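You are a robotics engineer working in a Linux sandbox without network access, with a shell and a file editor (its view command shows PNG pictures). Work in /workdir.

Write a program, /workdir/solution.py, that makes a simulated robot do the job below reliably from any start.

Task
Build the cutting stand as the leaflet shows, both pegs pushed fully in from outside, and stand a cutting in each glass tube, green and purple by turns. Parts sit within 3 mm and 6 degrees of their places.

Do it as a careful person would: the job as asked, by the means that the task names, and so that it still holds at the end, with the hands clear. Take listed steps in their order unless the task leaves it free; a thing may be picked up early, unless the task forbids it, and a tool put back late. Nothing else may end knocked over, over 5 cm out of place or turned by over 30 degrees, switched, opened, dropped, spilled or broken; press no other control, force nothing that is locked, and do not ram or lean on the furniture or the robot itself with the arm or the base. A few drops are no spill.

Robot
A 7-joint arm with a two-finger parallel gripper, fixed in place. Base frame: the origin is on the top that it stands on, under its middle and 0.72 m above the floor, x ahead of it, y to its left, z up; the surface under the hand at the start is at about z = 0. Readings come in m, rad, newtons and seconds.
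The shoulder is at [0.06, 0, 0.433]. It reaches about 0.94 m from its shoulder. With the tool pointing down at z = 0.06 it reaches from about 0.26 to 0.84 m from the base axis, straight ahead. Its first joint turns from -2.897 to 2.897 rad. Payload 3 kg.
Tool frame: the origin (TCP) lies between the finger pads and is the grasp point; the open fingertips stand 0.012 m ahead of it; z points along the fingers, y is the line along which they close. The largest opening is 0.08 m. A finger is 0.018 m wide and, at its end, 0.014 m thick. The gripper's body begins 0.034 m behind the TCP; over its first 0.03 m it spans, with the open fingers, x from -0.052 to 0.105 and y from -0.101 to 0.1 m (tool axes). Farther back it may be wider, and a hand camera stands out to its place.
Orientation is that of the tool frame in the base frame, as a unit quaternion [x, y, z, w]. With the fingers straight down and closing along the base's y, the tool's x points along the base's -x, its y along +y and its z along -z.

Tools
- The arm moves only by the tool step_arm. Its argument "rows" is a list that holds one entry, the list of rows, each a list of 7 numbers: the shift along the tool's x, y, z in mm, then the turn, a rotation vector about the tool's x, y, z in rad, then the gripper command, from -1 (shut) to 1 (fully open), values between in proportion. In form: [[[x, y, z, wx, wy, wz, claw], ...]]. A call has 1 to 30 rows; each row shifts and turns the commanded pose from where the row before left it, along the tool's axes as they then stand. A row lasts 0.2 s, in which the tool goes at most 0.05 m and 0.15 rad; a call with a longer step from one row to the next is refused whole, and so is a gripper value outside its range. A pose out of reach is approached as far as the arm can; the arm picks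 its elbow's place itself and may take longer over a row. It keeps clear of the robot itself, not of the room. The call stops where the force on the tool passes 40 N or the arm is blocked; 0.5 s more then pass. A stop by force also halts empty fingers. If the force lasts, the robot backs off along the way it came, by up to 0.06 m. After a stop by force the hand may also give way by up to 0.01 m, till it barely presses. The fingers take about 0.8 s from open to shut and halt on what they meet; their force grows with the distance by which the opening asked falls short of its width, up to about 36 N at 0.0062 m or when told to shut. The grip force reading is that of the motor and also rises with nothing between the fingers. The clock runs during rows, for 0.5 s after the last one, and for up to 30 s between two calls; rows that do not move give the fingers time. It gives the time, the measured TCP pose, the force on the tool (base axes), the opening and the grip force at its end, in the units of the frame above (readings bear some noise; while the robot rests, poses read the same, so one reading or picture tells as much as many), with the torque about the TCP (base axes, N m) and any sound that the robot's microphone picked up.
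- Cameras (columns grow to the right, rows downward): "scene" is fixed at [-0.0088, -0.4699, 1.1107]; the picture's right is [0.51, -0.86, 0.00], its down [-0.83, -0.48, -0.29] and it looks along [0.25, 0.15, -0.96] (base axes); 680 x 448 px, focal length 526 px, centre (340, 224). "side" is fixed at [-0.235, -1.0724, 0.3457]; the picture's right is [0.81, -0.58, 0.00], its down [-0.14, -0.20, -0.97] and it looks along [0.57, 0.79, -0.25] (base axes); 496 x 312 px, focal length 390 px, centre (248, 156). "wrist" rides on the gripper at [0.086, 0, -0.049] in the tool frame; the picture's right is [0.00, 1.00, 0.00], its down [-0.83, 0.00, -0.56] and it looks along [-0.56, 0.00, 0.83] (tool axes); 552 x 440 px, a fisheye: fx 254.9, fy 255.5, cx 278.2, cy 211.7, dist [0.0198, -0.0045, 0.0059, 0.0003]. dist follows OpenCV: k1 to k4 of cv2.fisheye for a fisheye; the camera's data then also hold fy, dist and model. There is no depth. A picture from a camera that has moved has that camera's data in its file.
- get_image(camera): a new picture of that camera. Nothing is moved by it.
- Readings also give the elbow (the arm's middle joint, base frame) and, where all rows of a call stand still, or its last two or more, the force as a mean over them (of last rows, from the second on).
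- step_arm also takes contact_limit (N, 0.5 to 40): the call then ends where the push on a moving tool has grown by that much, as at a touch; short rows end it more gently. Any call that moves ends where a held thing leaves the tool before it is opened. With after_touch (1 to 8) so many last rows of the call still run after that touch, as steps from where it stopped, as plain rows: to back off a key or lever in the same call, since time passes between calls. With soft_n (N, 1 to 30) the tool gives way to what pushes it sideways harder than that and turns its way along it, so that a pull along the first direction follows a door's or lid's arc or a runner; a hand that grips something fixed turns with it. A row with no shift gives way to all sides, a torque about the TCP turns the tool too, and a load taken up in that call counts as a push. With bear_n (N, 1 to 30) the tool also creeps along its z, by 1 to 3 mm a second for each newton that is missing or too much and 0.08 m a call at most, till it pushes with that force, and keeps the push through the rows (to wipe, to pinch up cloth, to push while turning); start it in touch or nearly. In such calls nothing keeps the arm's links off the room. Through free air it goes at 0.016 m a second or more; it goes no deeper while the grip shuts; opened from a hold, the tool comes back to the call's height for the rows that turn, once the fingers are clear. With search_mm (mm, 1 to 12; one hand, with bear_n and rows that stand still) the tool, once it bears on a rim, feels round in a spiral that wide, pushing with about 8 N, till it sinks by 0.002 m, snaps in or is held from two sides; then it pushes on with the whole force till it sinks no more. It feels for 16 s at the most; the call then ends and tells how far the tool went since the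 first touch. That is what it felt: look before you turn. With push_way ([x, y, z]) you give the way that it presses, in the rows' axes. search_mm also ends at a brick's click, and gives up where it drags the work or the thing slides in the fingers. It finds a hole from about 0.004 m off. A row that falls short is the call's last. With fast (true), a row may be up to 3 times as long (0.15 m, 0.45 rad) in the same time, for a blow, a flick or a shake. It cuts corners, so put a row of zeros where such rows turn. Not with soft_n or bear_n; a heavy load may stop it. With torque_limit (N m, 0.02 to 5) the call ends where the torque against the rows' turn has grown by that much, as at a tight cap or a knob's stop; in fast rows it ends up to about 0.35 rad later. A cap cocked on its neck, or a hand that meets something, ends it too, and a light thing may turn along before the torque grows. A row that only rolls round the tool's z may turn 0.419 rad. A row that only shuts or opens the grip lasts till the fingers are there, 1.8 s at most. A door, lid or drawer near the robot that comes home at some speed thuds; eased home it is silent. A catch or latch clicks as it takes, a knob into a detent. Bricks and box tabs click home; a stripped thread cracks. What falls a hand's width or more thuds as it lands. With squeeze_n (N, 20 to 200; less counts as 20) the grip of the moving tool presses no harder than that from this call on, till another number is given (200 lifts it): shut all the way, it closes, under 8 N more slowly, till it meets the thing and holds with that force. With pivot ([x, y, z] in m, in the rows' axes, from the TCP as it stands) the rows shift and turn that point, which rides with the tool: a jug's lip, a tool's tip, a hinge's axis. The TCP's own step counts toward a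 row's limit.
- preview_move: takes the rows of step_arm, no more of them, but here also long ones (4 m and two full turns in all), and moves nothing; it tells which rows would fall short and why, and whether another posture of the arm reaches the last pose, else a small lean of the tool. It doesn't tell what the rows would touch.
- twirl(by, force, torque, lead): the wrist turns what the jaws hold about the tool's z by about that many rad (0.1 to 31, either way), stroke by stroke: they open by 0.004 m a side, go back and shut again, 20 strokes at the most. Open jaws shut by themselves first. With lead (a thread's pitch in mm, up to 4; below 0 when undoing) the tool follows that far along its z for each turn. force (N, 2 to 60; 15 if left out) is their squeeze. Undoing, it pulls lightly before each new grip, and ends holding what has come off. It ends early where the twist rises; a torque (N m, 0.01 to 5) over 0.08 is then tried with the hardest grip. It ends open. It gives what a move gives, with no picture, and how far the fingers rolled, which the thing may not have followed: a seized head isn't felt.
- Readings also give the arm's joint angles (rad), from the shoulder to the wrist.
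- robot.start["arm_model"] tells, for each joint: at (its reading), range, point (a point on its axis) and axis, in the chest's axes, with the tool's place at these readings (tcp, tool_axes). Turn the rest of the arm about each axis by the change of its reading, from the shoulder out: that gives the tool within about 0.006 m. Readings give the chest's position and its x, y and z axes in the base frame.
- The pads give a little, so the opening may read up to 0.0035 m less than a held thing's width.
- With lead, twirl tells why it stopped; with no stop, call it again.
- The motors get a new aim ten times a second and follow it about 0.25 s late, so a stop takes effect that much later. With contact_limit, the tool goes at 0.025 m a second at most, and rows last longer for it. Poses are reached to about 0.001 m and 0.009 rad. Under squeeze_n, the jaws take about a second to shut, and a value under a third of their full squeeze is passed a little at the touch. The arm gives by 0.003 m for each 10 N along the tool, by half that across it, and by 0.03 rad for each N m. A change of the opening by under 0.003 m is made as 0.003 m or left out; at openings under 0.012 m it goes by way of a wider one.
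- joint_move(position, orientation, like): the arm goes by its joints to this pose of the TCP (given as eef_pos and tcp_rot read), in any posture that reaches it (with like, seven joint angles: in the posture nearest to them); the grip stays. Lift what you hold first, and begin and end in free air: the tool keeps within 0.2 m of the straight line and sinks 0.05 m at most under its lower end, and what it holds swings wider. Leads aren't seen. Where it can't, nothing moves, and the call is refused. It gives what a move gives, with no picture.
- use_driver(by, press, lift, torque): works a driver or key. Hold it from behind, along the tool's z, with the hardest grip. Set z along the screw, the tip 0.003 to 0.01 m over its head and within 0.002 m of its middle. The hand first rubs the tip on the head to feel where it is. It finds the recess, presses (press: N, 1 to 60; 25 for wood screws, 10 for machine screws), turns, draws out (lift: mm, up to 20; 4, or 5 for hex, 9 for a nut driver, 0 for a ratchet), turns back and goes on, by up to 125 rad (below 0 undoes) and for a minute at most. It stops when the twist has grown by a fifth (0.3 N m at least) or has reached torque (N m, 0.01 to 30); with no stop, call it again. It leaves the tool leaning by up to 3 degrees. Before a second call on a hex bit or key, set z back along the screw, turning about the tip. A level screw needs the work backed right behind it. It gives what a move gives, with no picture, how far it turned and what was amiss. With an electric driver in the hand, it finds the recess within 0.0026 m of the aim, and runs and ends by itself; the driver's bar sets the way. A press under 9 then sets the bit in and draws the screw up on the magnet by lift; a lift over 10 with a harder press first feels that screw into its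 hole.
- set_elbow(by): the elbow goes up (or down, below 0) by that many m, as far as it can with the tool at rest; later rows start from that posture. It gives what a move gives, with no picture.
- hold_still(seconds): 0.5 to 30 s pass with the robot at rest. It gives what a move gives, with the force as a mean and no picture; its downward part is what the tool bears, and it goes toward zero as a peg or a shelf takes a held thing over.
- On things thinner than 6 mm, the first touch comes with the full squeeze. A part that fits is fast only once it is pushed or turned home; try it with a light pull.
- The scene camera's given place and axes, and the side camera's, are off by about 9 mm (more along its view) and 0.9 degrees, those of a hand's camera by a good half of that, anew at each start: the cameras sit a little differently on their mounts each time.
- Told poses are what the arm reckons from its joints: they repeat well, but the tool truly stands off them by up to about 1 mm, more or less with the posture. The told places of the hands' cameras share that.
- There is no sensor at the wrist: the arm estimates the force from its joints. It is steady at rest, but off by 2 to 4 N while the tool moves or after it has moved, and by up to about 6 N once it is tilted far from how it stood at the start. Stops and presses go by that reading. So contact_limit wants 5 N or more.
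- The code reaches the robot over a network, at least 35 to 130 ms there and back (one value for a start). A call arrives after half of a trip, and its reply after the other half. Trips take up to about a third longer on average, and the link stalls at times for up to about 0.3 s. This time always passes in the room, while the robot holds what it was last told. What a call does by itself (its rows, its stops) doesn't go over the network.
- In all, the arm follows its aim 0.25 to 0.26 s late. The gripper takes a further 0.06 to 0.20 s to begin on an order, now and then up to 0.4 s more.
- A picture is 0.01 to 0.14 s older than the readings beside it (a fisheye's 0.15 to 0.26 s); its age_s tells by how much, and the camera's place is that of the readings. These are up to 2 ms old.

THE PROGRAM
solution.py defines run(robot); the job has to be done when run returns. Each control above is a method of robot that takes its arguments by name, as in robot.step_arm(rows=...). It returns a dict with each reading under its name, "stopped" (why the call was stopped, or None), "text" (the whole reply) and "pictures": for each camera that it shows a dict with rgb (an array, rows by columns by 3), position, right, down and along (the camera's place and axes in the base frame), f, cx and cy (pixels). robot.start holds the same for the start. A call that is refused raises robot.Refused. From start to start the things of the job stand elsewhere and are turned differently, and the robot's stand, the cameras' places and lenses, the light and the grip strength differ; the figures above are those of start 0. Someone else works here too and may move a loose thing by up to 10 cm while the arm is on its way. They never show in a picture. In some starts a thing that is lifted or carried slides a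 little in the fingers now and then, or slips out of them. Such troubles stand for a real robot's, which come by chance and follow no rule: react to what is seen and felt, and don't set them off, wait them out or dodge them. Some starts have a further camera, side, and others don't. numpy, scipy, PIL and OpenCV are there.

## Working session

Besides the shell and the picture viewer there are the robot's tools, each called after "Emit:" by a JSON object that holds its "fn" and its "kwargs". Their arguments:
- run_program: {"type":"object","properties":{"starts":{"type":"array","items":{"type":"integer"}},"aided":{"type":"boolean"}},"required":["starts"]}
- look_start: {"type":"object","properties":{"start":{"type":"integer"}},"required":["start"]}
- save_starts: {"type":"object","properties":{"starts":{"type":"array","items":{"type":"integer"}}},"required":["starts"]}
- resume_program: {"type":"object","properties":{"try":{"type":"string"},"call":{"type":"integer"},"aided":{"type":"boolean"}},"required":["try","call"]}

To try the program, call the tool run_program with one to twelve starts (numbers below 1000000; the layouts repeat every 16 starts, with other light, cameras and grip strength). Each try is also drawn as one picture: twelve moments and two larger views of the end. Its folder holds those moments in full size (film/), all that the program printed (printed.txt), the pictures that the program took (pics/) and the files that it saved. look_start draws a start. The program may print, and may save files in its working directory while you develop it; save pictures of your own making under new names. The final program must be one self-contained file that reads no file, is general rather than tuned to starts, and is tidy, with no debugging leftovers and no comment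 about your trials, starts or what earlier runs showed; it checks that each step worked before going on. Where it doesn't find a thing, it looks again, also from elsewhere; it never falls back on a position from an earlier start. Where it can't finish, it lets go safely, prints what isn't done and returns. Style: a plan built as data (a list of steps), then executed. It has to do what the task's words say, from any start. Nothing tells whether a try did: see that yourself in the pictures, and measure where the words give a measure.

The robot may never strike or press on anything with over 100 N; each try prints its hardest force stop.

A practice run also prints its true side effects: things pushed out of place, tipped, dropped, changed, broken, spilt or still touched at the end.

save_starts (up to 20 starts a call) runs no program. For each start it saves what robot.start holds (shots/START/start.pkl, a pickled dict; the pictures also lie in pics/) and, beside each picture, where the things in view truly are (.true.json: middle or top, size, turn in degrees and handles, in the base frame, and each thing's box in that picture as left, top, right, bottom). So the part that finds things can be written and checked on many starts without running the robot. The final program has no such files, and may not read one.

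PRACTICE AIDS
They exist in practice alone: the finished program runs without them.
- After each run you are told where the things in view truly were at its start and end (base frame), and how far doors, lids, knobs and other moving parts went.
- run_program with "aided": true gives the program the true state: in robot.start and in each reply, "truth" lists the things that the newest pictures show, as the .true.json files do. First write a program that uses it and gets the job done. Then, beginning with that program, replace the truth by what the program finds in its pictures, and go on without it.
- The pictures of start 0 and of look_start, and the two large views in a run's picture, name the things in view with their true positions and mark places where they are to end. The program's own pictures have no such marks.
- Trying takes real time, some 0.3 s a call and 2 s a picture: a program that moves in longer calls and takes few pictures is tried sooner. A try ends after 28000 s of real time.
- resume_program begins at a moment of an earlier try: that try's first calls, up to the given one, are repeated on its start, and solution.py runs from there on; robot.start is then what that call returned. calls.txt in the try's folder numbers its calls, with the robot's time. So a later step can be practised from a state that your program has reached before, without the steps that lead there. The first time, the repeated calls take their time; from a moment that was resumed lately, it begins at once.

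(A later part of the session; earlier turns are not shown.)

View /workdir/v/p.png

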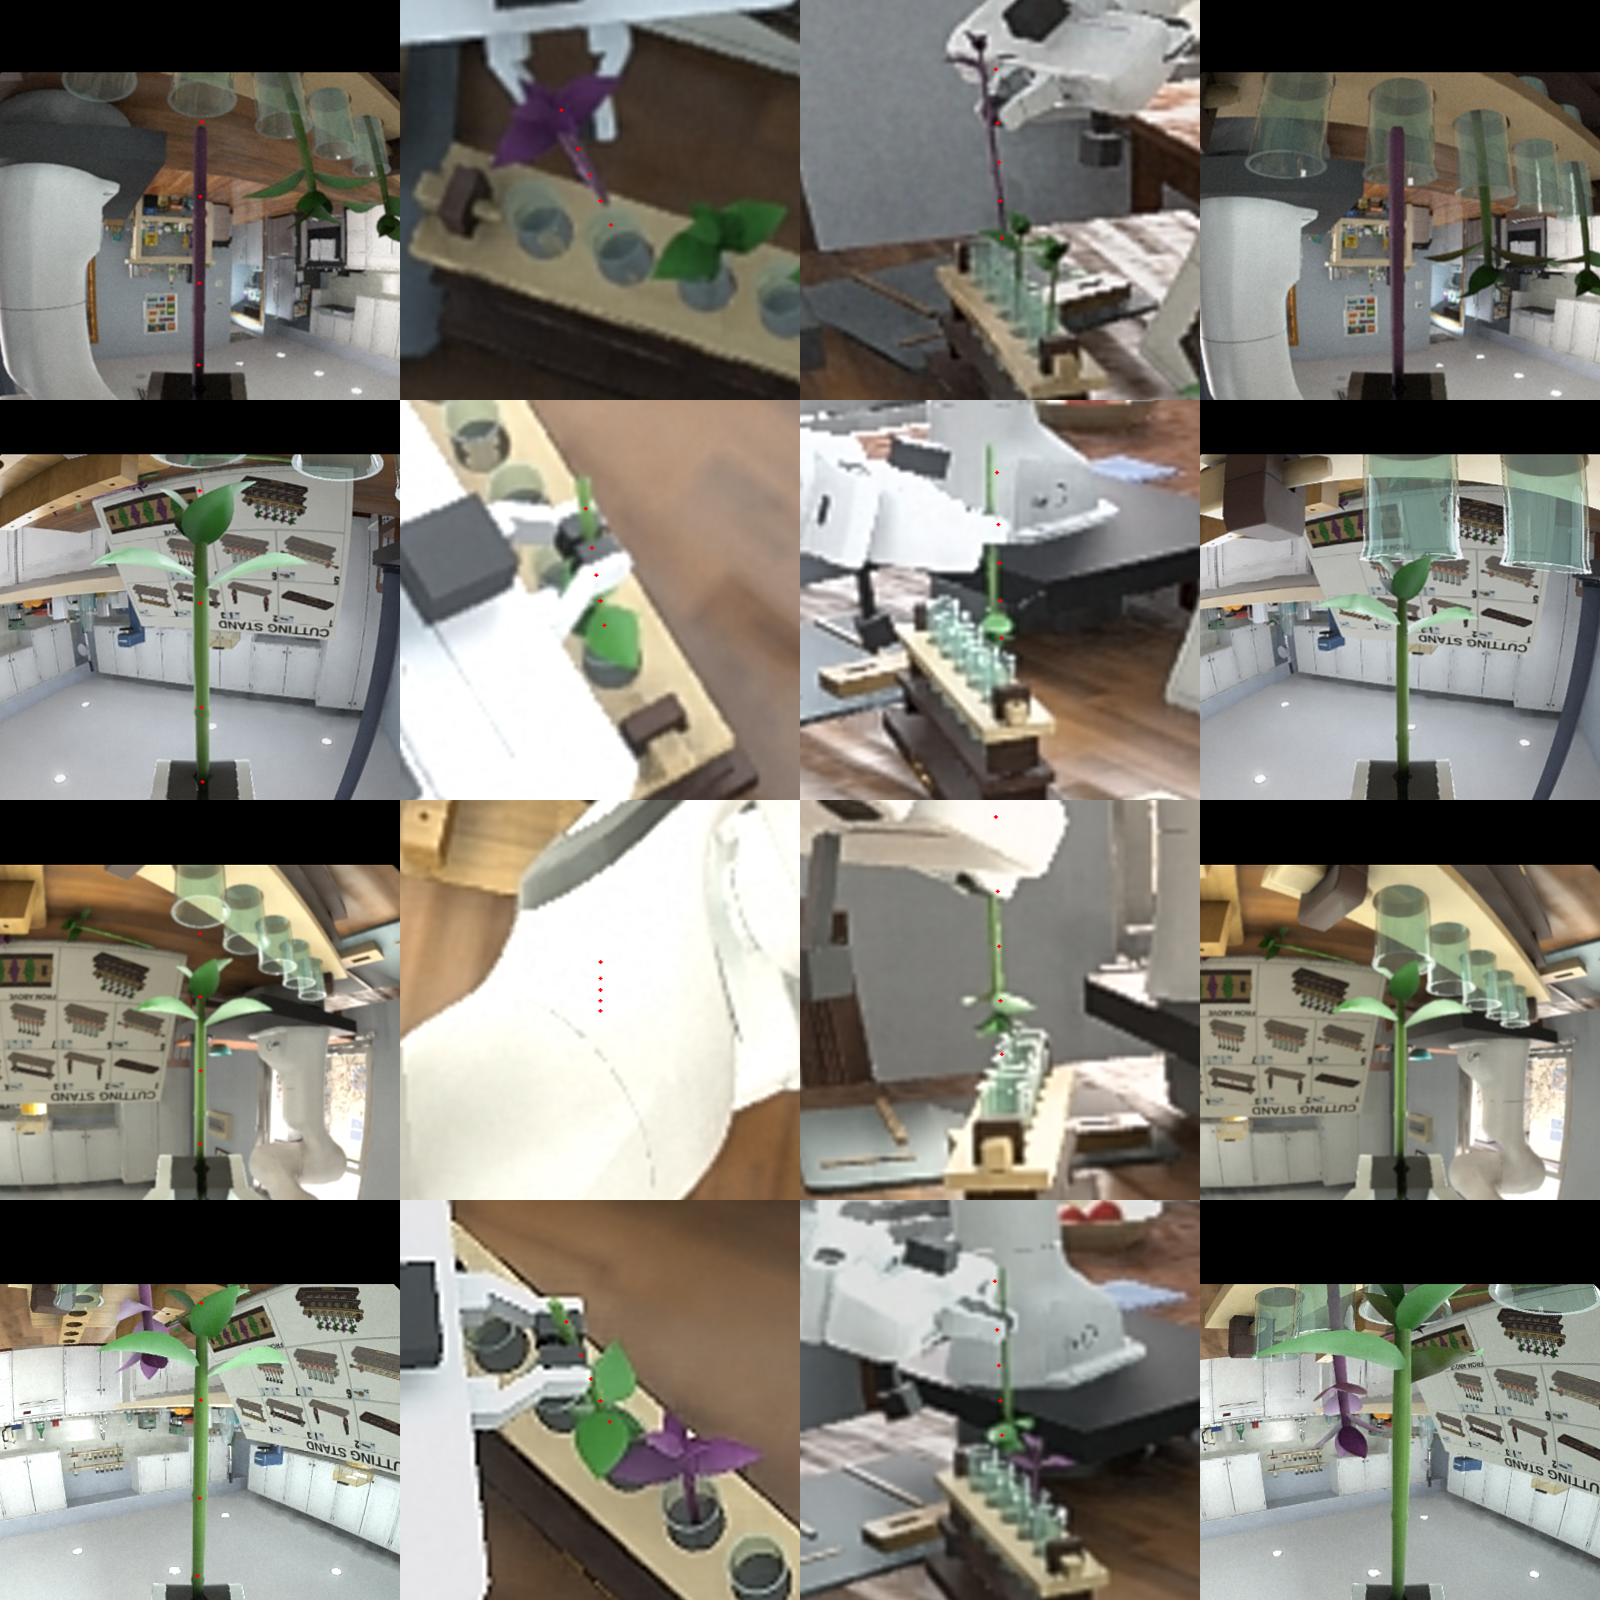

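```bash
cd /workdir && ls src && wc -l src/* && cat src/25_plants.py
```

```text
00_head.py
10_shapes.py
20_vision.py
25_plants.py
30_reach.py
40_arm.py
50_grips.py
55_plan.py
60_loosen.py
70_bench.py
75_work.py
80_job.py
90_run.py
   100 src/00_head.py
   301 src/10_shapes.py
   313 src/20_vision.py
   169 src/25_plants.py
   300 src/30_reach.py
   117 src/40_arm.py
   135 src/50_grips.py
   221 src/55_plan.py
   155 src/60_loosen.py
   350 src/70_bench.py
   409 src/75_work.py
   265 src/80_job.py
    72 src/90_run.py
  2907 total


# ---------------------------------------------------------------- cuttings in pictures

LEAVES = np.array([(0, 8, 134), (0, 14, 137), (0, 20, 139), (0, 26, 139), (0, 30, 139), (5, 14, 137), (-5, 14, 137),
                   (3, 22, 139), (-3, 22, 139), (6, -2, 146), (11, -3.5, 149), (0, 6, 153), (0, 0, 142), (0, 0, 150)]) * MM
LEAVES = np.concatenate([LEAVES, LEAVES * [-1, -1, 1]])
SPINE = np.outer(np.arange(1.5, 128, 4), EZ) * MM
BARE = np.array([(0, 0, -7), (0, 0, -4), (0, 0, -1.5), (0, 0, 166)]) * MM     # just past its two ends
HALO = Shape().solid([-6, -6, -4], [6, 6, 130]).solid([-15, -37, 125], [15, 37, 147]).solid([-19, -16, 140], [19, 16, 163])
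PRINTED_PLANTS = Shape().solid([25, -1, 22], [178, 1, 70])
MIDDLE = pose(STEM_LENGTH / 2 * MM * EZ)
OTHER = {"green": "purple", "purple": "green"}


def broad(image, size):
    """The image without its bright features narrower than this."""
    return cv2.morphologyEx(image, cv2.MORPH_OPEN, cv2.getStructuringElement(cv2.MORPH_ELLIPSE, (size | 1, size | 1)))


@functools.lru_cache(32)
def tint(view, colour):
    """How green or how purple each pixel is, from 0 to 1."""
    red, green, blue = cv2.split(cv2.GaussianBlur(view.rgb, (0, 0), 0.6) + 8)
    sign, most = (1, 0.12) if colour == "green" else (-1, 0.05)
    lead = sign * (3 * green - 1.5 * (red + blue)) / (red + green + blue)
    return np.clip((lead - broad(cv2.medianBlur(lead, 5), 15).clip(-0.06, most) - 0.07) / 0.2, 0, 1)


@functools.lru_cache(16)
def foliage(view):
    """How much each pixel is covered by a plant, from 0 to 1."""
    return cv2.dilate(np.maximum(tint(view, "green"), tint(view, "purple")), np.ones((3, 3), np.uint8))


def tinted(view, colour, points, bodies):
    """Which points show in this colour, and which show at all: plants of the other colour hide them too."""
    pixels = view.project(points)
    hit = sample(cv2.dilate(tint(view, colour), np.ones((3, 3), np.uint8)), pixels) > 0.4
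    shown = view.shows(points, bodies) & (hit | (sample(tint(view, OTHER[colour]), pixels) < 0.3))
    return hit & shown, shown


def likeness(cutting, changes, views):
    """How much the views show of a cutting after each of these changes of its pose, summed over its points."""
    total = np.zeros(len(changes))
    for view in views:
        poses, image = cutting.at(view.tool) @ changes, tint(view, cutting.colour)
        spine, leaves, bare = (points @ poses[:, :3, :3].transpose(0, 2, 1) + poses[:, None, :3, 3]
                               for points in (SPINE, LEAVES, BARE))
        side = STEM_RADIUS * MM * unit(np.cross(poses[:, None, :3, 2], spine - view.eye))
        marks = [(leaves, 0.8), (bare, -0.7)] + [(spine + k * side, weight) for k, weight in
                                                 ((-2.1, -0.25), (-0.45, 0.5), (0.45, 0.5), (2.1, -0.25))]
        for points, weight in marks:
            pixels = view.project(points)
            total += weight * (sample(image, pixels) * view.inside(pixels, 0)).sum(1)
    return total


def twirls(shifts):
    """Changes of a cutting's pose: each roll about its stem, with each of these shifts along it, in mm."""
    return mixes([0, 0, list(shifts)], [0, 0, steps(80, 20)])


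@functools.lru_cache(None)
def leanings():
    """Poses that a cutting may take in a tube, from the one in which it stands upright in the middle."""
    x, y, a, b, lift, roll = np.random.default_rng(0).uniform(-1, 1, (6, 2500))
    foot, rim = np.column_stack([6 * x, 6 * y, 30 * lift ** 4]) * MM, np.column_stack([9 * a, 9 * b, 0 * a]) * MM
    return pose(foot, np.cross(EZ, rim - foot) / (TUBE_LENGTH * MM)) @ turned(roll * np.pi / 2)


def cutting_match(cutting, views, bodies):
    points = np.concatenate([SPINE, LEAVES[::2]])
    hits, shown = np.sum([tinted(v, cutting.colour, carry(cutting.at(v.tool), points), bodies) for v in views], (0, 2))
    return Match(hits / max(shown, 1), int(shown))


def fit_cutting(cutting, views, bodies, wide, about=MIDDLE):
    """Moves a cutting to where the views show it; wide tells how far off it may be, in the axes of about."""
    draw = np.random.default_rng(0)
    mean, scatter = np.zeros(6), np.diag(wide)
    for _ in range(14):
        tries = mean + draw.normal(size=(140, 6)) @ scatter.T
        changes = about @ pose(tries[:, :3], tries[:, 3:]) @ inv(about)
        best = tries[np.argsort(0.15 * ((tries / wide) ** 2).sum(1) - likeness(cutting, changes, views))[:20]]
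        scatter = np.linalg.cholesky(0.7 * (best - mean).T @ (best - mean) / len(best) + 0.3 * scatter @ scatter.T)
        mean = best.mean(0)
    cutting.T = cutting.T @ about @ pose(mean[:3], mean[3:]) @ inv(about)
    return cutting_match(cutting, views, bodies)


def stem_shows(cutting, views, bodies, least):
    """Whether a cutting's stem shows in its colour in four of five views where it should, and in so many at least."""
    hits, shown = np.array([np.sum(tinted(v, cutting.colour, carry(cutting.at(v.tool), SPINE), bodies), 1) for v in views]).T
    plain = (hits >= 0.65 * shown)[shown >= 8]
    return plain.sum() >= max(least, 0.79 * len(plain))


def stem_points(colour, views, bodies, centre, reach):
    """Points within reach of a centre where the views agree on a thin thing of this colour, and which views do."""
    points, stems = [], []
    page = inv(next(body for body in bodies if body.name == "leaflet").T)
    for view in views:
        distance, image = np.linalg.norm(centre - view.eye), tint(view, colour)
        thin = image - broad(image, int(3 + 3 * STEM_RADIUS * MM * view.focal[0] / max(distance - 0.08, 0.06)))
        pixels = np.argwhere(thin > 0.2)[:, ::-1]
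        printed = PRINTED_PLANTS.hides(carry(page, view.eye), carry(page, view.eye + 2 * view.rays(pixels)))
        thin[tuple(pixels[printed].T[::-1])] = 0
        stems.append(cv2.dilate(thin, np.ones((2, 2), np.uint8)))
        pixels = np.argwhere(thin > 0.45)[:, ::-1]
        pixels = thinned(pixels[view.inside(pixels)], 2500)
        along = np.arange(max(distance - reach, 0.05), distance + reach, 0.003)
        cloud = (view.eye + view.rays(pixels)[:, None] * along[:, None]).reshape(-1, 3)
        points.append(cloud[(np.abs(cloud[:, 2] - 0.09) < 0.092) & (np.linalg.norm(cloud - centre, axis=1) < reach)])
    points = np.unique(np.round(np.concatenate(points) / 0.002), axis=0) * 0.002
    hits = np.array([sample(thin, view.project(points)) > 0.35 for view, thin in zip(views, stems)])
    points, hits = points[hits.sum(0) >= 2], hits[:, hits.sum(0) >= 2]
    coloured, shown = np.stack([tinted(view, colour, points, bodies) for view in views], 1)
    likely = ((hits & shown).sum(0) >= 2) & (coloured.sum(0) >= 0.74 * shown.sum(0))
    return points[likely], (hits & shown)[:, likely].T


def stem_through(points, votes):
    """A pose whose z axis runs along the best straight row among the points, with its origin in the row's middle."""
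    a, b = points[np.random.default_rng(len(points)).choice(len(points), (2, 6000), p=votes ** 3 / sum(votes ** 3))]
    apart = np.abs(np.linalg.norm(b - a, axis=1) - 0.085) < 0.055
    points, votes = thinned(points, 3000), thinned(votes, 3000)
    most, best = 24, None
    for start, end in zip(a[apart][:700], b[apart]):
        offsets = points - (start + end) / 2
        along = offsets @ unit(end - start)
        near = ((offsets ** 2).sum(1) - along ** 2 < 0.0025 ** 2) & (np.abs(along) < 0.1)
        filled = np.zeros(41)
        np.maximum.at(filled, np.round(along[near] / 0.005).astype(int) + 20, votes[near])
        if filled.sum() > most:
            most, best = filled.sum(), points[near]
    if best is None:
        return None
    axes = np.linalg.svd(best - best.mean(0), full_matrices=False)[2]
    return frame(best.mean(0) + axes[0] * np.percentile((best - best.mean(0)) @ axes[0], [0, 100]).mean(), axes[0], axes[1])


def find_cuttings(colour, views, bodies, centre, reach, likely=()):
    """The cuttings of a colour that the views show near a centre; likely are poses to try first."""
    (points, hits), found, likely = stem_points(colour, views, bodies, centre, reach), [], list(likely)
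    slides = np.concatenate([pose(turn=flip * np.pi * EX) @ inv(MIDDLE) @ twirls(range(-52, 53, 4)) for flip in (0, 1)])
    for _ in range(len(likely) + 8):
        if likely:
            line, ways = likely.pop(0), [twirls([0])]
        else:
            line = stem_through(points, hits.sum(1)) if len(points) > 10 else None
            ways = [slides, twirls(range(-16, 17, 2))]
            if line is None:
                break
        cutting = Body(f"{colour} cutting", cutting_shape(), line, kind="cutting", colour=colour)
        for changes in ways:
            cutting.T = cutting.T @ changes[likeness(cutting, changes, views).argmax()]
            match = fit_cutting(cutting, views, bodies, spread([1.2, 1.2, 2], [1.5, 1.5, 10]))
        own = np.linalg.norm(carry(inv(cutting.T), points)[:, :2], axis=1) < 0.003
        distinct = own.sum() > 20 or len(ways) == 1 and stem_shows(cutting, views, bodies, 3)
        if match.share > 0.78 and match.count > 20 * len(views) and distinct:
            found.append(cutting)
            back = inv(cutting.T)
            for index, view in enumerate(views):
                hits[:, index] &= ~HALO.hides(carry(back, view.eye), carry(back, 3 * points - 2 * view.eye))
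        left = (hits.sum(1) >= 2) & (np.linalg.norm(carry(inv(line), points)[:, :2], axis=1) > 0.004)
        points, hits = points[left], hits[left]
    return found
```

```bash
cd /workdir && cat src/75_work.py
```

```text
# ---------------------------------------------------------------- handling the parts

PLACED = spread([2, 2, 1.2], [0.25, 0.25, 1])           # the stand, as a close picture may show it
RESTING = spread([3, 3, 1], [0.7, 0.7, 4])              # a loose part, likewise
IN_HAND = spread([0.45, 0.3, 0.45], 0.35)               # a held part, in the tool's axes
PLAY = {"end": spread([0.4, 0.4, 0.2], [0.3, 0.6, 1]), "rail": spread([0.4, 0.4, 0.2], [0.5, 0.1, 0.15]),
        "peg": spread([2, 0.4, 0.4], [4, 2, 2]), "tube": spread([0.6, 0.6, 0.5], [0.5, 0.5, 1])}
# How things may have moved since the last look: a loose part, the stand, a part in the fingers.
NUDGES = mixes([steps(12, 2), steps(12, 2), 0], [0, 0, steps(8, 2)])
SHOVES = mixes([steps(20, 1), steps(5, 1), 0], [0, 0, steps(1.5, 0.5)])
SLIDES = mixes([steps(6, 1), 0, steps(6, 1)], [0, steps(12, 0.5), 0])
# Pushed along its length, the stand leans on its loose ends before it slides.
LEANS = np.concatenate([shove @ (np.eye(4) + np.multiply.outer(steps(0.08, 0.01), np.outer([1, 0, 0, 0], [0, 0, 1, 0])))
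                        for shove in mixes([steps(12, 1), steps(2, 1), 0], [0, 0, steps(0.5, 0.5)])])
# The opening (m) and the squeeze (N) that a grip asks for. A stem is held by its give, as a shut grip would crush it.
CLASPS = collections.defaultdict(lambda: (0.0, 200), tube=(0.0, 25), cutting=(0.002, 200))


class Handler:
    """Takes parts, keeps track of them in the hand and lets them go."""

    def __init__(self, bench):
        self.bench, self.arm, self.base = bench, bench.arm, bench.base
        self.homes = {}         # where each part on the stand belongs, in the base's axes
        self.part = None        # the part in the hand ...
        self.grip = None        # ... the grip on it ...
        self.anchor = None      # ... and where it should be in the tool's axes
        self.view = None        # the last picture of the stand ...
        self.stand = None       # ... and its pose in it, with its lean
        self.way_out = []       # poses of the tool that lead back to free air
        self.missed = []        # things to be searched for
        self.close_ups = {}     # the last close pictures of the cutting that is to be taken next
        self.origins = {}       # where the things that may be slid aside stood at first
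        self.put_off = set()    # the cuttings that have been left for later
        self.snags = collections.Counter()      # how much oftener taking a part has failed than it was given more room

    def lose(self, body, why, stray=30):
        """Notes that a thing has to be searched for, and gives the trouble that this is."""
        if body is self.part:
            self.part = None
        else:
            self.bench.suspect(body, stray)
        self.homes.pop(body, None)
        self.bench.lose(body)
        self.missed.append(body)
        return Trouble(f"the {body.name} {why}")

    def holding(self):
        return self.arm.squeeze > 3 and abs(self.arm.width + 0.001 - self.grip.width) < 0.0035

    def check_hold(self):
        if self.part and not self.holding():
            raise self.lose(self.part, "slipped out of the fingers")

    def glide(self, corners, touch=12, speed=0.06):
        arrived = self.arm.glide(corners, speed, touch, rest=True)
        self.check_hold()
        return arrived

    def ease(self, corners, touch):
        """Glides, and takes the last bit slowly, as it ends close to something hard."""
        near = blend(corners[-1], corners[-2], min(0.005 / gap(*corners[-2:])[0], 1))
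        return self.glide(corners[:-1] + [near], touch) and self.glide(corners[-1:], touch, 0.008)

    def leave(self):
        """Takes the hand back to free air."""
        way, self.way_out = self.way_out, []
        for T in way:
            if not any(self.glide([T], touch) for touch in (10, 20)):
                raise Trouble("the hand is caught")

    # ------------------------------------------------------------ looking

    def recognise(self, part, views):
        """Measures where a loose part rests, and makes sure that the last of the views shows it there."""
        T, bodies, board = part.at(), self.bench.bodies, self.bench.board
        before = part.T, board.T
        if part.kind == "cutting":
            fit_cutting(part, views, bodies, spread([2, 2, 3], [1.5, 1.5, 10]))
            match = cutting_match(part, views[-1:], bodies)
        elif part.parent is board:      # its rack tells more of a glass tube's place than its own faint edges
            match, _ = track(board, self.bench.levelled(board), PLACED, NUDGES, views, bodies, [(part, part.T, PLAY["tube"])])
            part.T, board.T = inv(self.bench.levelled(board)) @ part.at(), self.bench.levelled(board)
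        else:
            upright = inv(pose(T[:3, 3])) @ T
            match, _ = track(part, part.T, in_axes(T, RESTING), inv(upright) @ NUDGES @ upright, views, bodies)
        note("recognise", part.name, match, show(inv(T) @ part.at()))  # dev
        if match.share < 0.5 or match.count < 4:
            part.T, board.T = before
            raise self.lose(part, "isn't where it was", 60)

    def examine(self, part):
        """Measures a loose part closely, from two sides."""
        views = []
        for _ in range(2):
            views.append(self.bench.look_at(self.bench.outline(part), 0.2, views, steep=0.4, stem=part.at()[:3, 2]))
        self.recognise(part, views)
        self.close_ups = {part: views}

    def measure_held(self, view):
        part, bodies, last = self.part, self.bench.bodies, self.part.T
        if part.kind == "cutting":
            pads = frame(self.grip.T[2, 3] * EZ, EZ, np.cross(self.anchor[1, :3], EZ))
            swivel = 1.5 if view.shows(carry(view.tool @ self.anchor, BARE[:1]), bodies)[0] else 0.1
            for wide in (spread([0.5, 0.4, 2.5], [0.7, swivel, 8]), spread([2, 0.4, 5], [1, 8, 16])):
                part.T = self.anchor
                match = fit_cutting(part, [view], bodies, wide, pads)
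                if stem_shows(part, [view], bodies, 1):
                    break
            else:
                part.T = last
        else:
            pieces = len(view.edges(part, bodies))
            if pieces < 8:
                return
            sags = pose(np.outer(np.arange(0, 26, 0.5) * MM, unit(self.arm.T[2, :3] * [-1, 0, -1])))
            for slides in {"peg": [SLIDES], "tube": [sags]}.get(part.kind, [sags, SLIDES]):
                match, slid = track(part, self.anchor, in_axes(part.T, IN_HAND), inv(part.T) @ slides @ part.T,
                                    [view], bodies, doubt=0.12 + 4 / pieces)
                if slid:
                    self.anchor = part.T
                if match.share > 0.7:
                    break
        note("    held", round(match.share, 2), match.count, show(part.T @ self.grip.T))  # dev

    def measure(self):
        """Looks, and measures the part in the hand and the stand with what is on it. Tells whether the stand showed."""
        view, bench, base = self.arm.look(), self.bench, self.base
        self.check_hold()
        if self.part:
            self.measure_held(view)
        pegging = self.part and self.part.kind == "peg"
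        hooked = pegging and abs((inv(base.T) @ self.part.at() @ spot(*TIPS["peg"][0]))[0, 3]) < (END_AT + 6) * MM
        riders = [(body, home, PLAY[body.kind]) for body, home in self.homes.items() if body.kind in PLAY]
        before = {body: body.T for body in bench.group(base)}
        match, jumped = track(base, bench.levelled(base), PLACED, LEANS if pegging else SHOVES, [view], bench.bodies, riders)
        upright = abs(base.T[2, 3] - BASE_TOP * MM) < 0.004 and np.abs(base.T[2, :2]).max() < 1.3 * DEG
        found = match.share > 0.55 and upright
        if not found:
            for body, T in before.items():
                body.T = T
        self.view, self.stand, (x, y, _, position) = view, base.T, base.T[:3].T
        base.T = frame(position, np.cross(x, y), x)
        if hooked:      # a peg in its hole may lift the stand a little, and mustn't follow it up
            base.T[2] = before[base][2]
        note("    stand", round(match.share, 2), match.count, jumped, show(base.T), "lean", round(x @ self.stand[:3, 2] / DEG, 1))  # dev
        return found or match.count < 15

    def find_stand(self):
        """Makes sure that the stand is where it's thought to be, if need be by a look from elsewhere."""
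        if not self.measure():
            last, q = self.base.T, self.arm.q
            trouble = self.lose(self.base, "has moved", 100)
            self.tidy_up()
            if self.base not in self.bench.bodies or gap(last, self.base.T)[0] > 0.005 or gap(last, self.base.T)[1] > 2 * DEG:
                raise trouble
            self.bench.go(q)
            self.measure()

    # ------------------------------------------------------------ taking and letting go

    def come(self, q, opening):
        """Takes the empty hand to a posture, and sets its opening."""
        if opening < self.arm.opening:
            self.arm.jaws(opening)
        self.bench.go(q)
        if opening > self.arm.opening:
            self.arm.jaws(opening)

    def fetch(self, take):
        """Takes a part, unless a last look shows it too far from where the take was planned."""
        arm, part, grip = self.arm, take.part, take.grip
        planned = part.at() @ grip.T
        self.bench.tried.append(planned)
        if part.kind == "cutting":      # counted from shut, the jaws' steps lead to a stem's clasp without an overshoot
            arm.jaws(0.0, 200)
        self.come(take.q, grip.opening)
        views = self.close_ups.pop(part, []) + [arm.look()]
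        self.recognise(part, views)
        tool = part.at() @ grip.T
        if part.kind in ("tube", "cutting"):
            tool = moved(planned, carry(part.at(), grip.T[2, 3] * EZ) - carry(planned @ inv(grip.T), grip.T[2, 3] * EZ))
        distance, angle = gap(planned, tool)
        if distance > 0.005 or angle > 6 * DEG:
            self.close_ups = {part: views} if part.kind == "cutting" else {}
            self.bench.tried.pop()
            return
        self.way_out = shifted(tool, take.approach[::-1])
        self.snags[part] += 1
        self.ease(shifted(tool, take.approach + [0 * EZ]), 10)
        if gap(arm.T, tool)[0] > 0.003:
            raise self.lose(part, "couldn't be reached")
        arm.jaws(*CLASPS[part.kind])
        self.grip = grip
        note("width", arm.width, "squeeze", arm.squeeze, "off", show(inv(tool) @ arm.T))  # dev
        if not self.holding():
            arm.jaws(grip.opening)
            raise self.lose(part, "wasn't caught")
        self.anchor = pinched(part.kind, inv(arm.T) @ part.at(), grip)
        self.part, part.parent, part.T = part, arm.hand, self.anchor
        self.way_out = shifted(arm.aim, take.lift)
        self.leave()
        self.bench.tried.pop()
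        self.snags[part] = 0

    def drag(self, body, slide):
        """Slides a large thing over the table."""
        arm, bench, self.grip = self.arm, self.bench, slide.grip
        self.come(slide.q, slide.grip.opening)
        match, _ = track(body, bench.levelled(body), PLACED, NUDGES, [arm.look()], bench.bodies)
        note("drag", body.name, match, show(body.T), show(slide.goal))  # dev
        if match.share < 0.55:
            raise self.lose(body, "has moved", 100)
        tool = bench.levelled(body) @ slide.grip.T
        self.way_out = [moved(tool, 0.06 * EZ)]
        self.glide(self.way_out + [tool], 6)
        arm.jaws(*CLASPS[body.kind])
        note("width", arm.width, "squeeze", arm.squeeze, "off", show(inv(tool) @ arm.T))  # dev
        if self.holding():
            start = arm.T
            self.glide([slide.goal @ inv(bench.levelled(body)) @ arm.aim], 28)
            body.T = arm.T @ inv(start) @ body.T
        arm.jaws(slide.grip.opening)
        self.way_out = [moved(arm.aim, 0.06 * EZ)]
        self.lose(body, "was slid aside")

    def origin(self, body):
        return self.origins.setdefault(body, self.bench.levelled(body))

    def sweep(self, move):
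        """Pushes a cutting aside with the fingertips; if they land on its stem, they roll it along."""
        arm, (above, down, across, up) = self.arm, move.tools
        self.bench.tried.append(down)
        self.come(move.q, 0.0)
        self.way_out = [above]
        self.glide([above, down @ spot(0, 0, 1.5 * move.rolls)], 7)
        stroke = (across - down)[:3, 3]
        note("sweep", move.rolls, show(inv(down) @ arm.T), arm.force)  # dev
        if move.rolls:
            arm.wipe(stroke)
        else:
            self.glide([moved(arm.aim, stroke)], 8)
        note("swept", show(inv(across) @ arm.T), arm.force)  # dev
        arm.look()  # dev
        self.way_out = [moved(arm.aim, (up - across)[:3, 3])]

    def would_free(self, cutting, move, T, seat):
        """Whether a cutting could be taken if a move left it in this pose."""
        board = self.bench.board
        kept = cutting.parent, cutting.T, board.T
        cutting.parent, cutting.T, board.T = None, T, move.goal if isinstance(move, Slide) else board.T
        take, _ = self.choose([cutting], seat)
        cutting.parent, cutting.T, board.T = kept
        return take is not None

    def plan_loosening(self, cutting, seat):
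        """The best move to give a cutting more room, its pose after that, and whether it can be taken then."""
        options = list(itertools.islice(Loosener(self.bench, cutting).moves(self.origin(self.bench.board)), 8))
        if not options:
            raise Trouble(f"no way to take the {cutting.name}")
        for move, worth, T in options:
            if worth > -MM and self.would_free(cutting, move, T, seat):
                return move, T, True
        return options[0][0], options[0][2], False

    def loosen(self, cutting, seat):
        """Gives a cutting that the hand can't get at more room. If that looks hard, the other cuttings go first."""
        board, (move, T, frees) = self.bench.board, self.plan_loosening(cutting, seat)
        note("loosen", type(move).__name__, frees, show(inv(board.T) @ T))  # dev
        others = [part for part in self.bench.parts if part.kind == "cutting" and part.name != cutting.name and part not in self.homes]
        if others and not frees and cutting not in self.put_off:
            self.put_off.add(cutting)
            raise Trouble(f"the {cutting.name} is hard to get at")
        self.snags[cutting] = max(self.snags[cutting] - 1, -1)
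        if isinstance(move, Slide):
            self.drag(board, move)
        else:
            self.sweep(move)
        cutting.parent, cutting.T, self.close_ups = None, T, {}
        self.lose(cutting, "was moved aside", 40)

    def plan_put(self, seat):
        """How to put the held part at a seat; None if it can't be done with this grip."""
        return Planner(self.bench, self.part).best_put([self.grip._replace(T=inv(self.part.T))], seat)[1]

    def release(self, retreat, parent=None):
        part, self.part = self.part, None
        part.ride(parent)
        self.arm.jaws(self.grip.opening)
        self.way_out = shifted(self.arm.aim, retreat)

    def sink(self, bottom):
        """Lowers the held tube to a height, and feels for the hole wherever it bears on a rim."""
        def short():
            return self.part.at()[2, 3] - bottom

        self.glide([moved(self.arm.aim, -(short() + 0.003) * EZ)], 7)
        before = np.inf
        while 0.002 < short() < before - 0.004:
            before = short()
            note("  short", before / MM)  # dev
            self.arm.feel(-EZ)
            self.check_hold()
        note("  short", short() / MM)  # dev
        if short() > 0.024:     # by less, it is past the last rim and may only have slid down in the fingers
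            raise Trouble("the tube doesn't go in")

    def plan_parking(self, seat):
        """How to put the held part down; if it can be, such that a new grip then leads to the seat."""
        part, puts = self.part, []
        while len(puts) < 8 and (put := self.plan_put(Planner(self.bench, part).parking([put.goal for put in puts]))):
            if seat is None or self.best_take(Body(part.name, part.shape, put.goal, kind=part.kind), seat, "seat"):
                return put
            puts.append(put)
        if not puts:
            raise Trouble(f"no place to put the {part.name} down")
        return puts[0]

    def park(self, seat=None):
        """Puts the held part down on the table, on its way to a seat."""
        part = self.part
        for _ in range(3):
            held, put = part.T, self.plan_parking(seat)
            self.bench.go(put.q)
            self.check_hold()
            self.measure_held(self.arm.look())
            if gap(held, part.T)[1] < 10 * DEG:
                break
        tool = put.goal @ inv(part.T)
        self.way_out = shifted(tool, put.way)
        if part.kind == "tube":
            self.glide(self.way_out, 7)
            self.sink(put.goal[2, 3])
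        else:
            self.ease(self.way_out + [tool], 7)
        self.release(put.retreat)
        self.leave()
        self.lose(part, "was put down")

    def let_go(self):
        """Puts down what is still in the hand, if need be straight below, and takes the hand clear."""
        with contextlib.suppress(*self.arm.mishaps):
            self.leave()
            if self.part:
                self.park()
        if self.part:
            above = self.arm.aim
            self.arm.glide([moved(above, -above[2, 3] * EZ)], touch=7)
            self.release([])
            self.arm.glide([above], touch=12)

    def tidy_up(self):
        """Takes the hand to free air, and finds what has been lost."""
        self.check_hold()
        self.leave()
        while self.missed:
            self.bench.search(self.missed.pop(0))

    def best_take(self, part, seat, purpose):
        """The best take of a part that leads to the seat, to a parking place, or to one by any grip that will hold."""
        planner = Planner(self.bench, part, grazing=purpose == "rescue" and part.kind == "cutting")
        if part.kind != "cutting":
            options = skewed_grips(part) if purpose == "rescue" else grips(part.kind)
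        elif purpose == "rescue":
            options = scant_grips(part, planner.room, (0.8 + self.snags[part]) * MM)
        else:
            options = stem_grips(part)
        return options and planner.best_take(options, seat if purpose == "seat" else planner.parking())

    def choose(self, parts, seat):
        """The best take of one of these parts, if any, and whether it leads to the seat or only to a better place."""
        for purpose in ("seat", "parking", "rescue"):
            takes = [take for part in parts if (take := self.best_take(part, seat, purpose))]
            if takes:
                return min(takes, key=lambda take: take.cost), purpose == "seat"
        return None, False

    def bring(self, name, seat):
        """Gets a part of this name into the hand, and gives the way to put it at the seat."""
        bench = self.bench
        for _ in range(14):
            self.tidy_up()
            if self.part:
                put = self.plan_put(seat) if self.part.name == name else None
                if put:
                    return put
                self.park(seat if self.part.name == name else None)
                continue
            loose = [part for part in bench.parts if part.name == name and part not in self.homes]
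            known = [part for part in loose if part in bench.bodies]
            if not known and not bench.search(loose[0]):
                raise Trouble(f"the {name} is nowhere to be seen")
            known = known or loose[:1]
            take, direct = self.choose(known, seat)
            part = take.part if take else known[0]
            note("take", name, direct, take and (round(take.cost, 1), show(take.grip.T)))  # dev
            if part.kind == "cutting" and part not in self.close_ups:
                self.examine(part)
            elif take:
                self.fetch(take)
                if self.part and not direct:
                    self.park(seat)
            elif part.kind == "cutting":
                self.loosen(part, seat)
            else:
                raise Trouble(f"no way to take the {name}")
        raise Trouble(f"the {name} can't be brought to its place")
```

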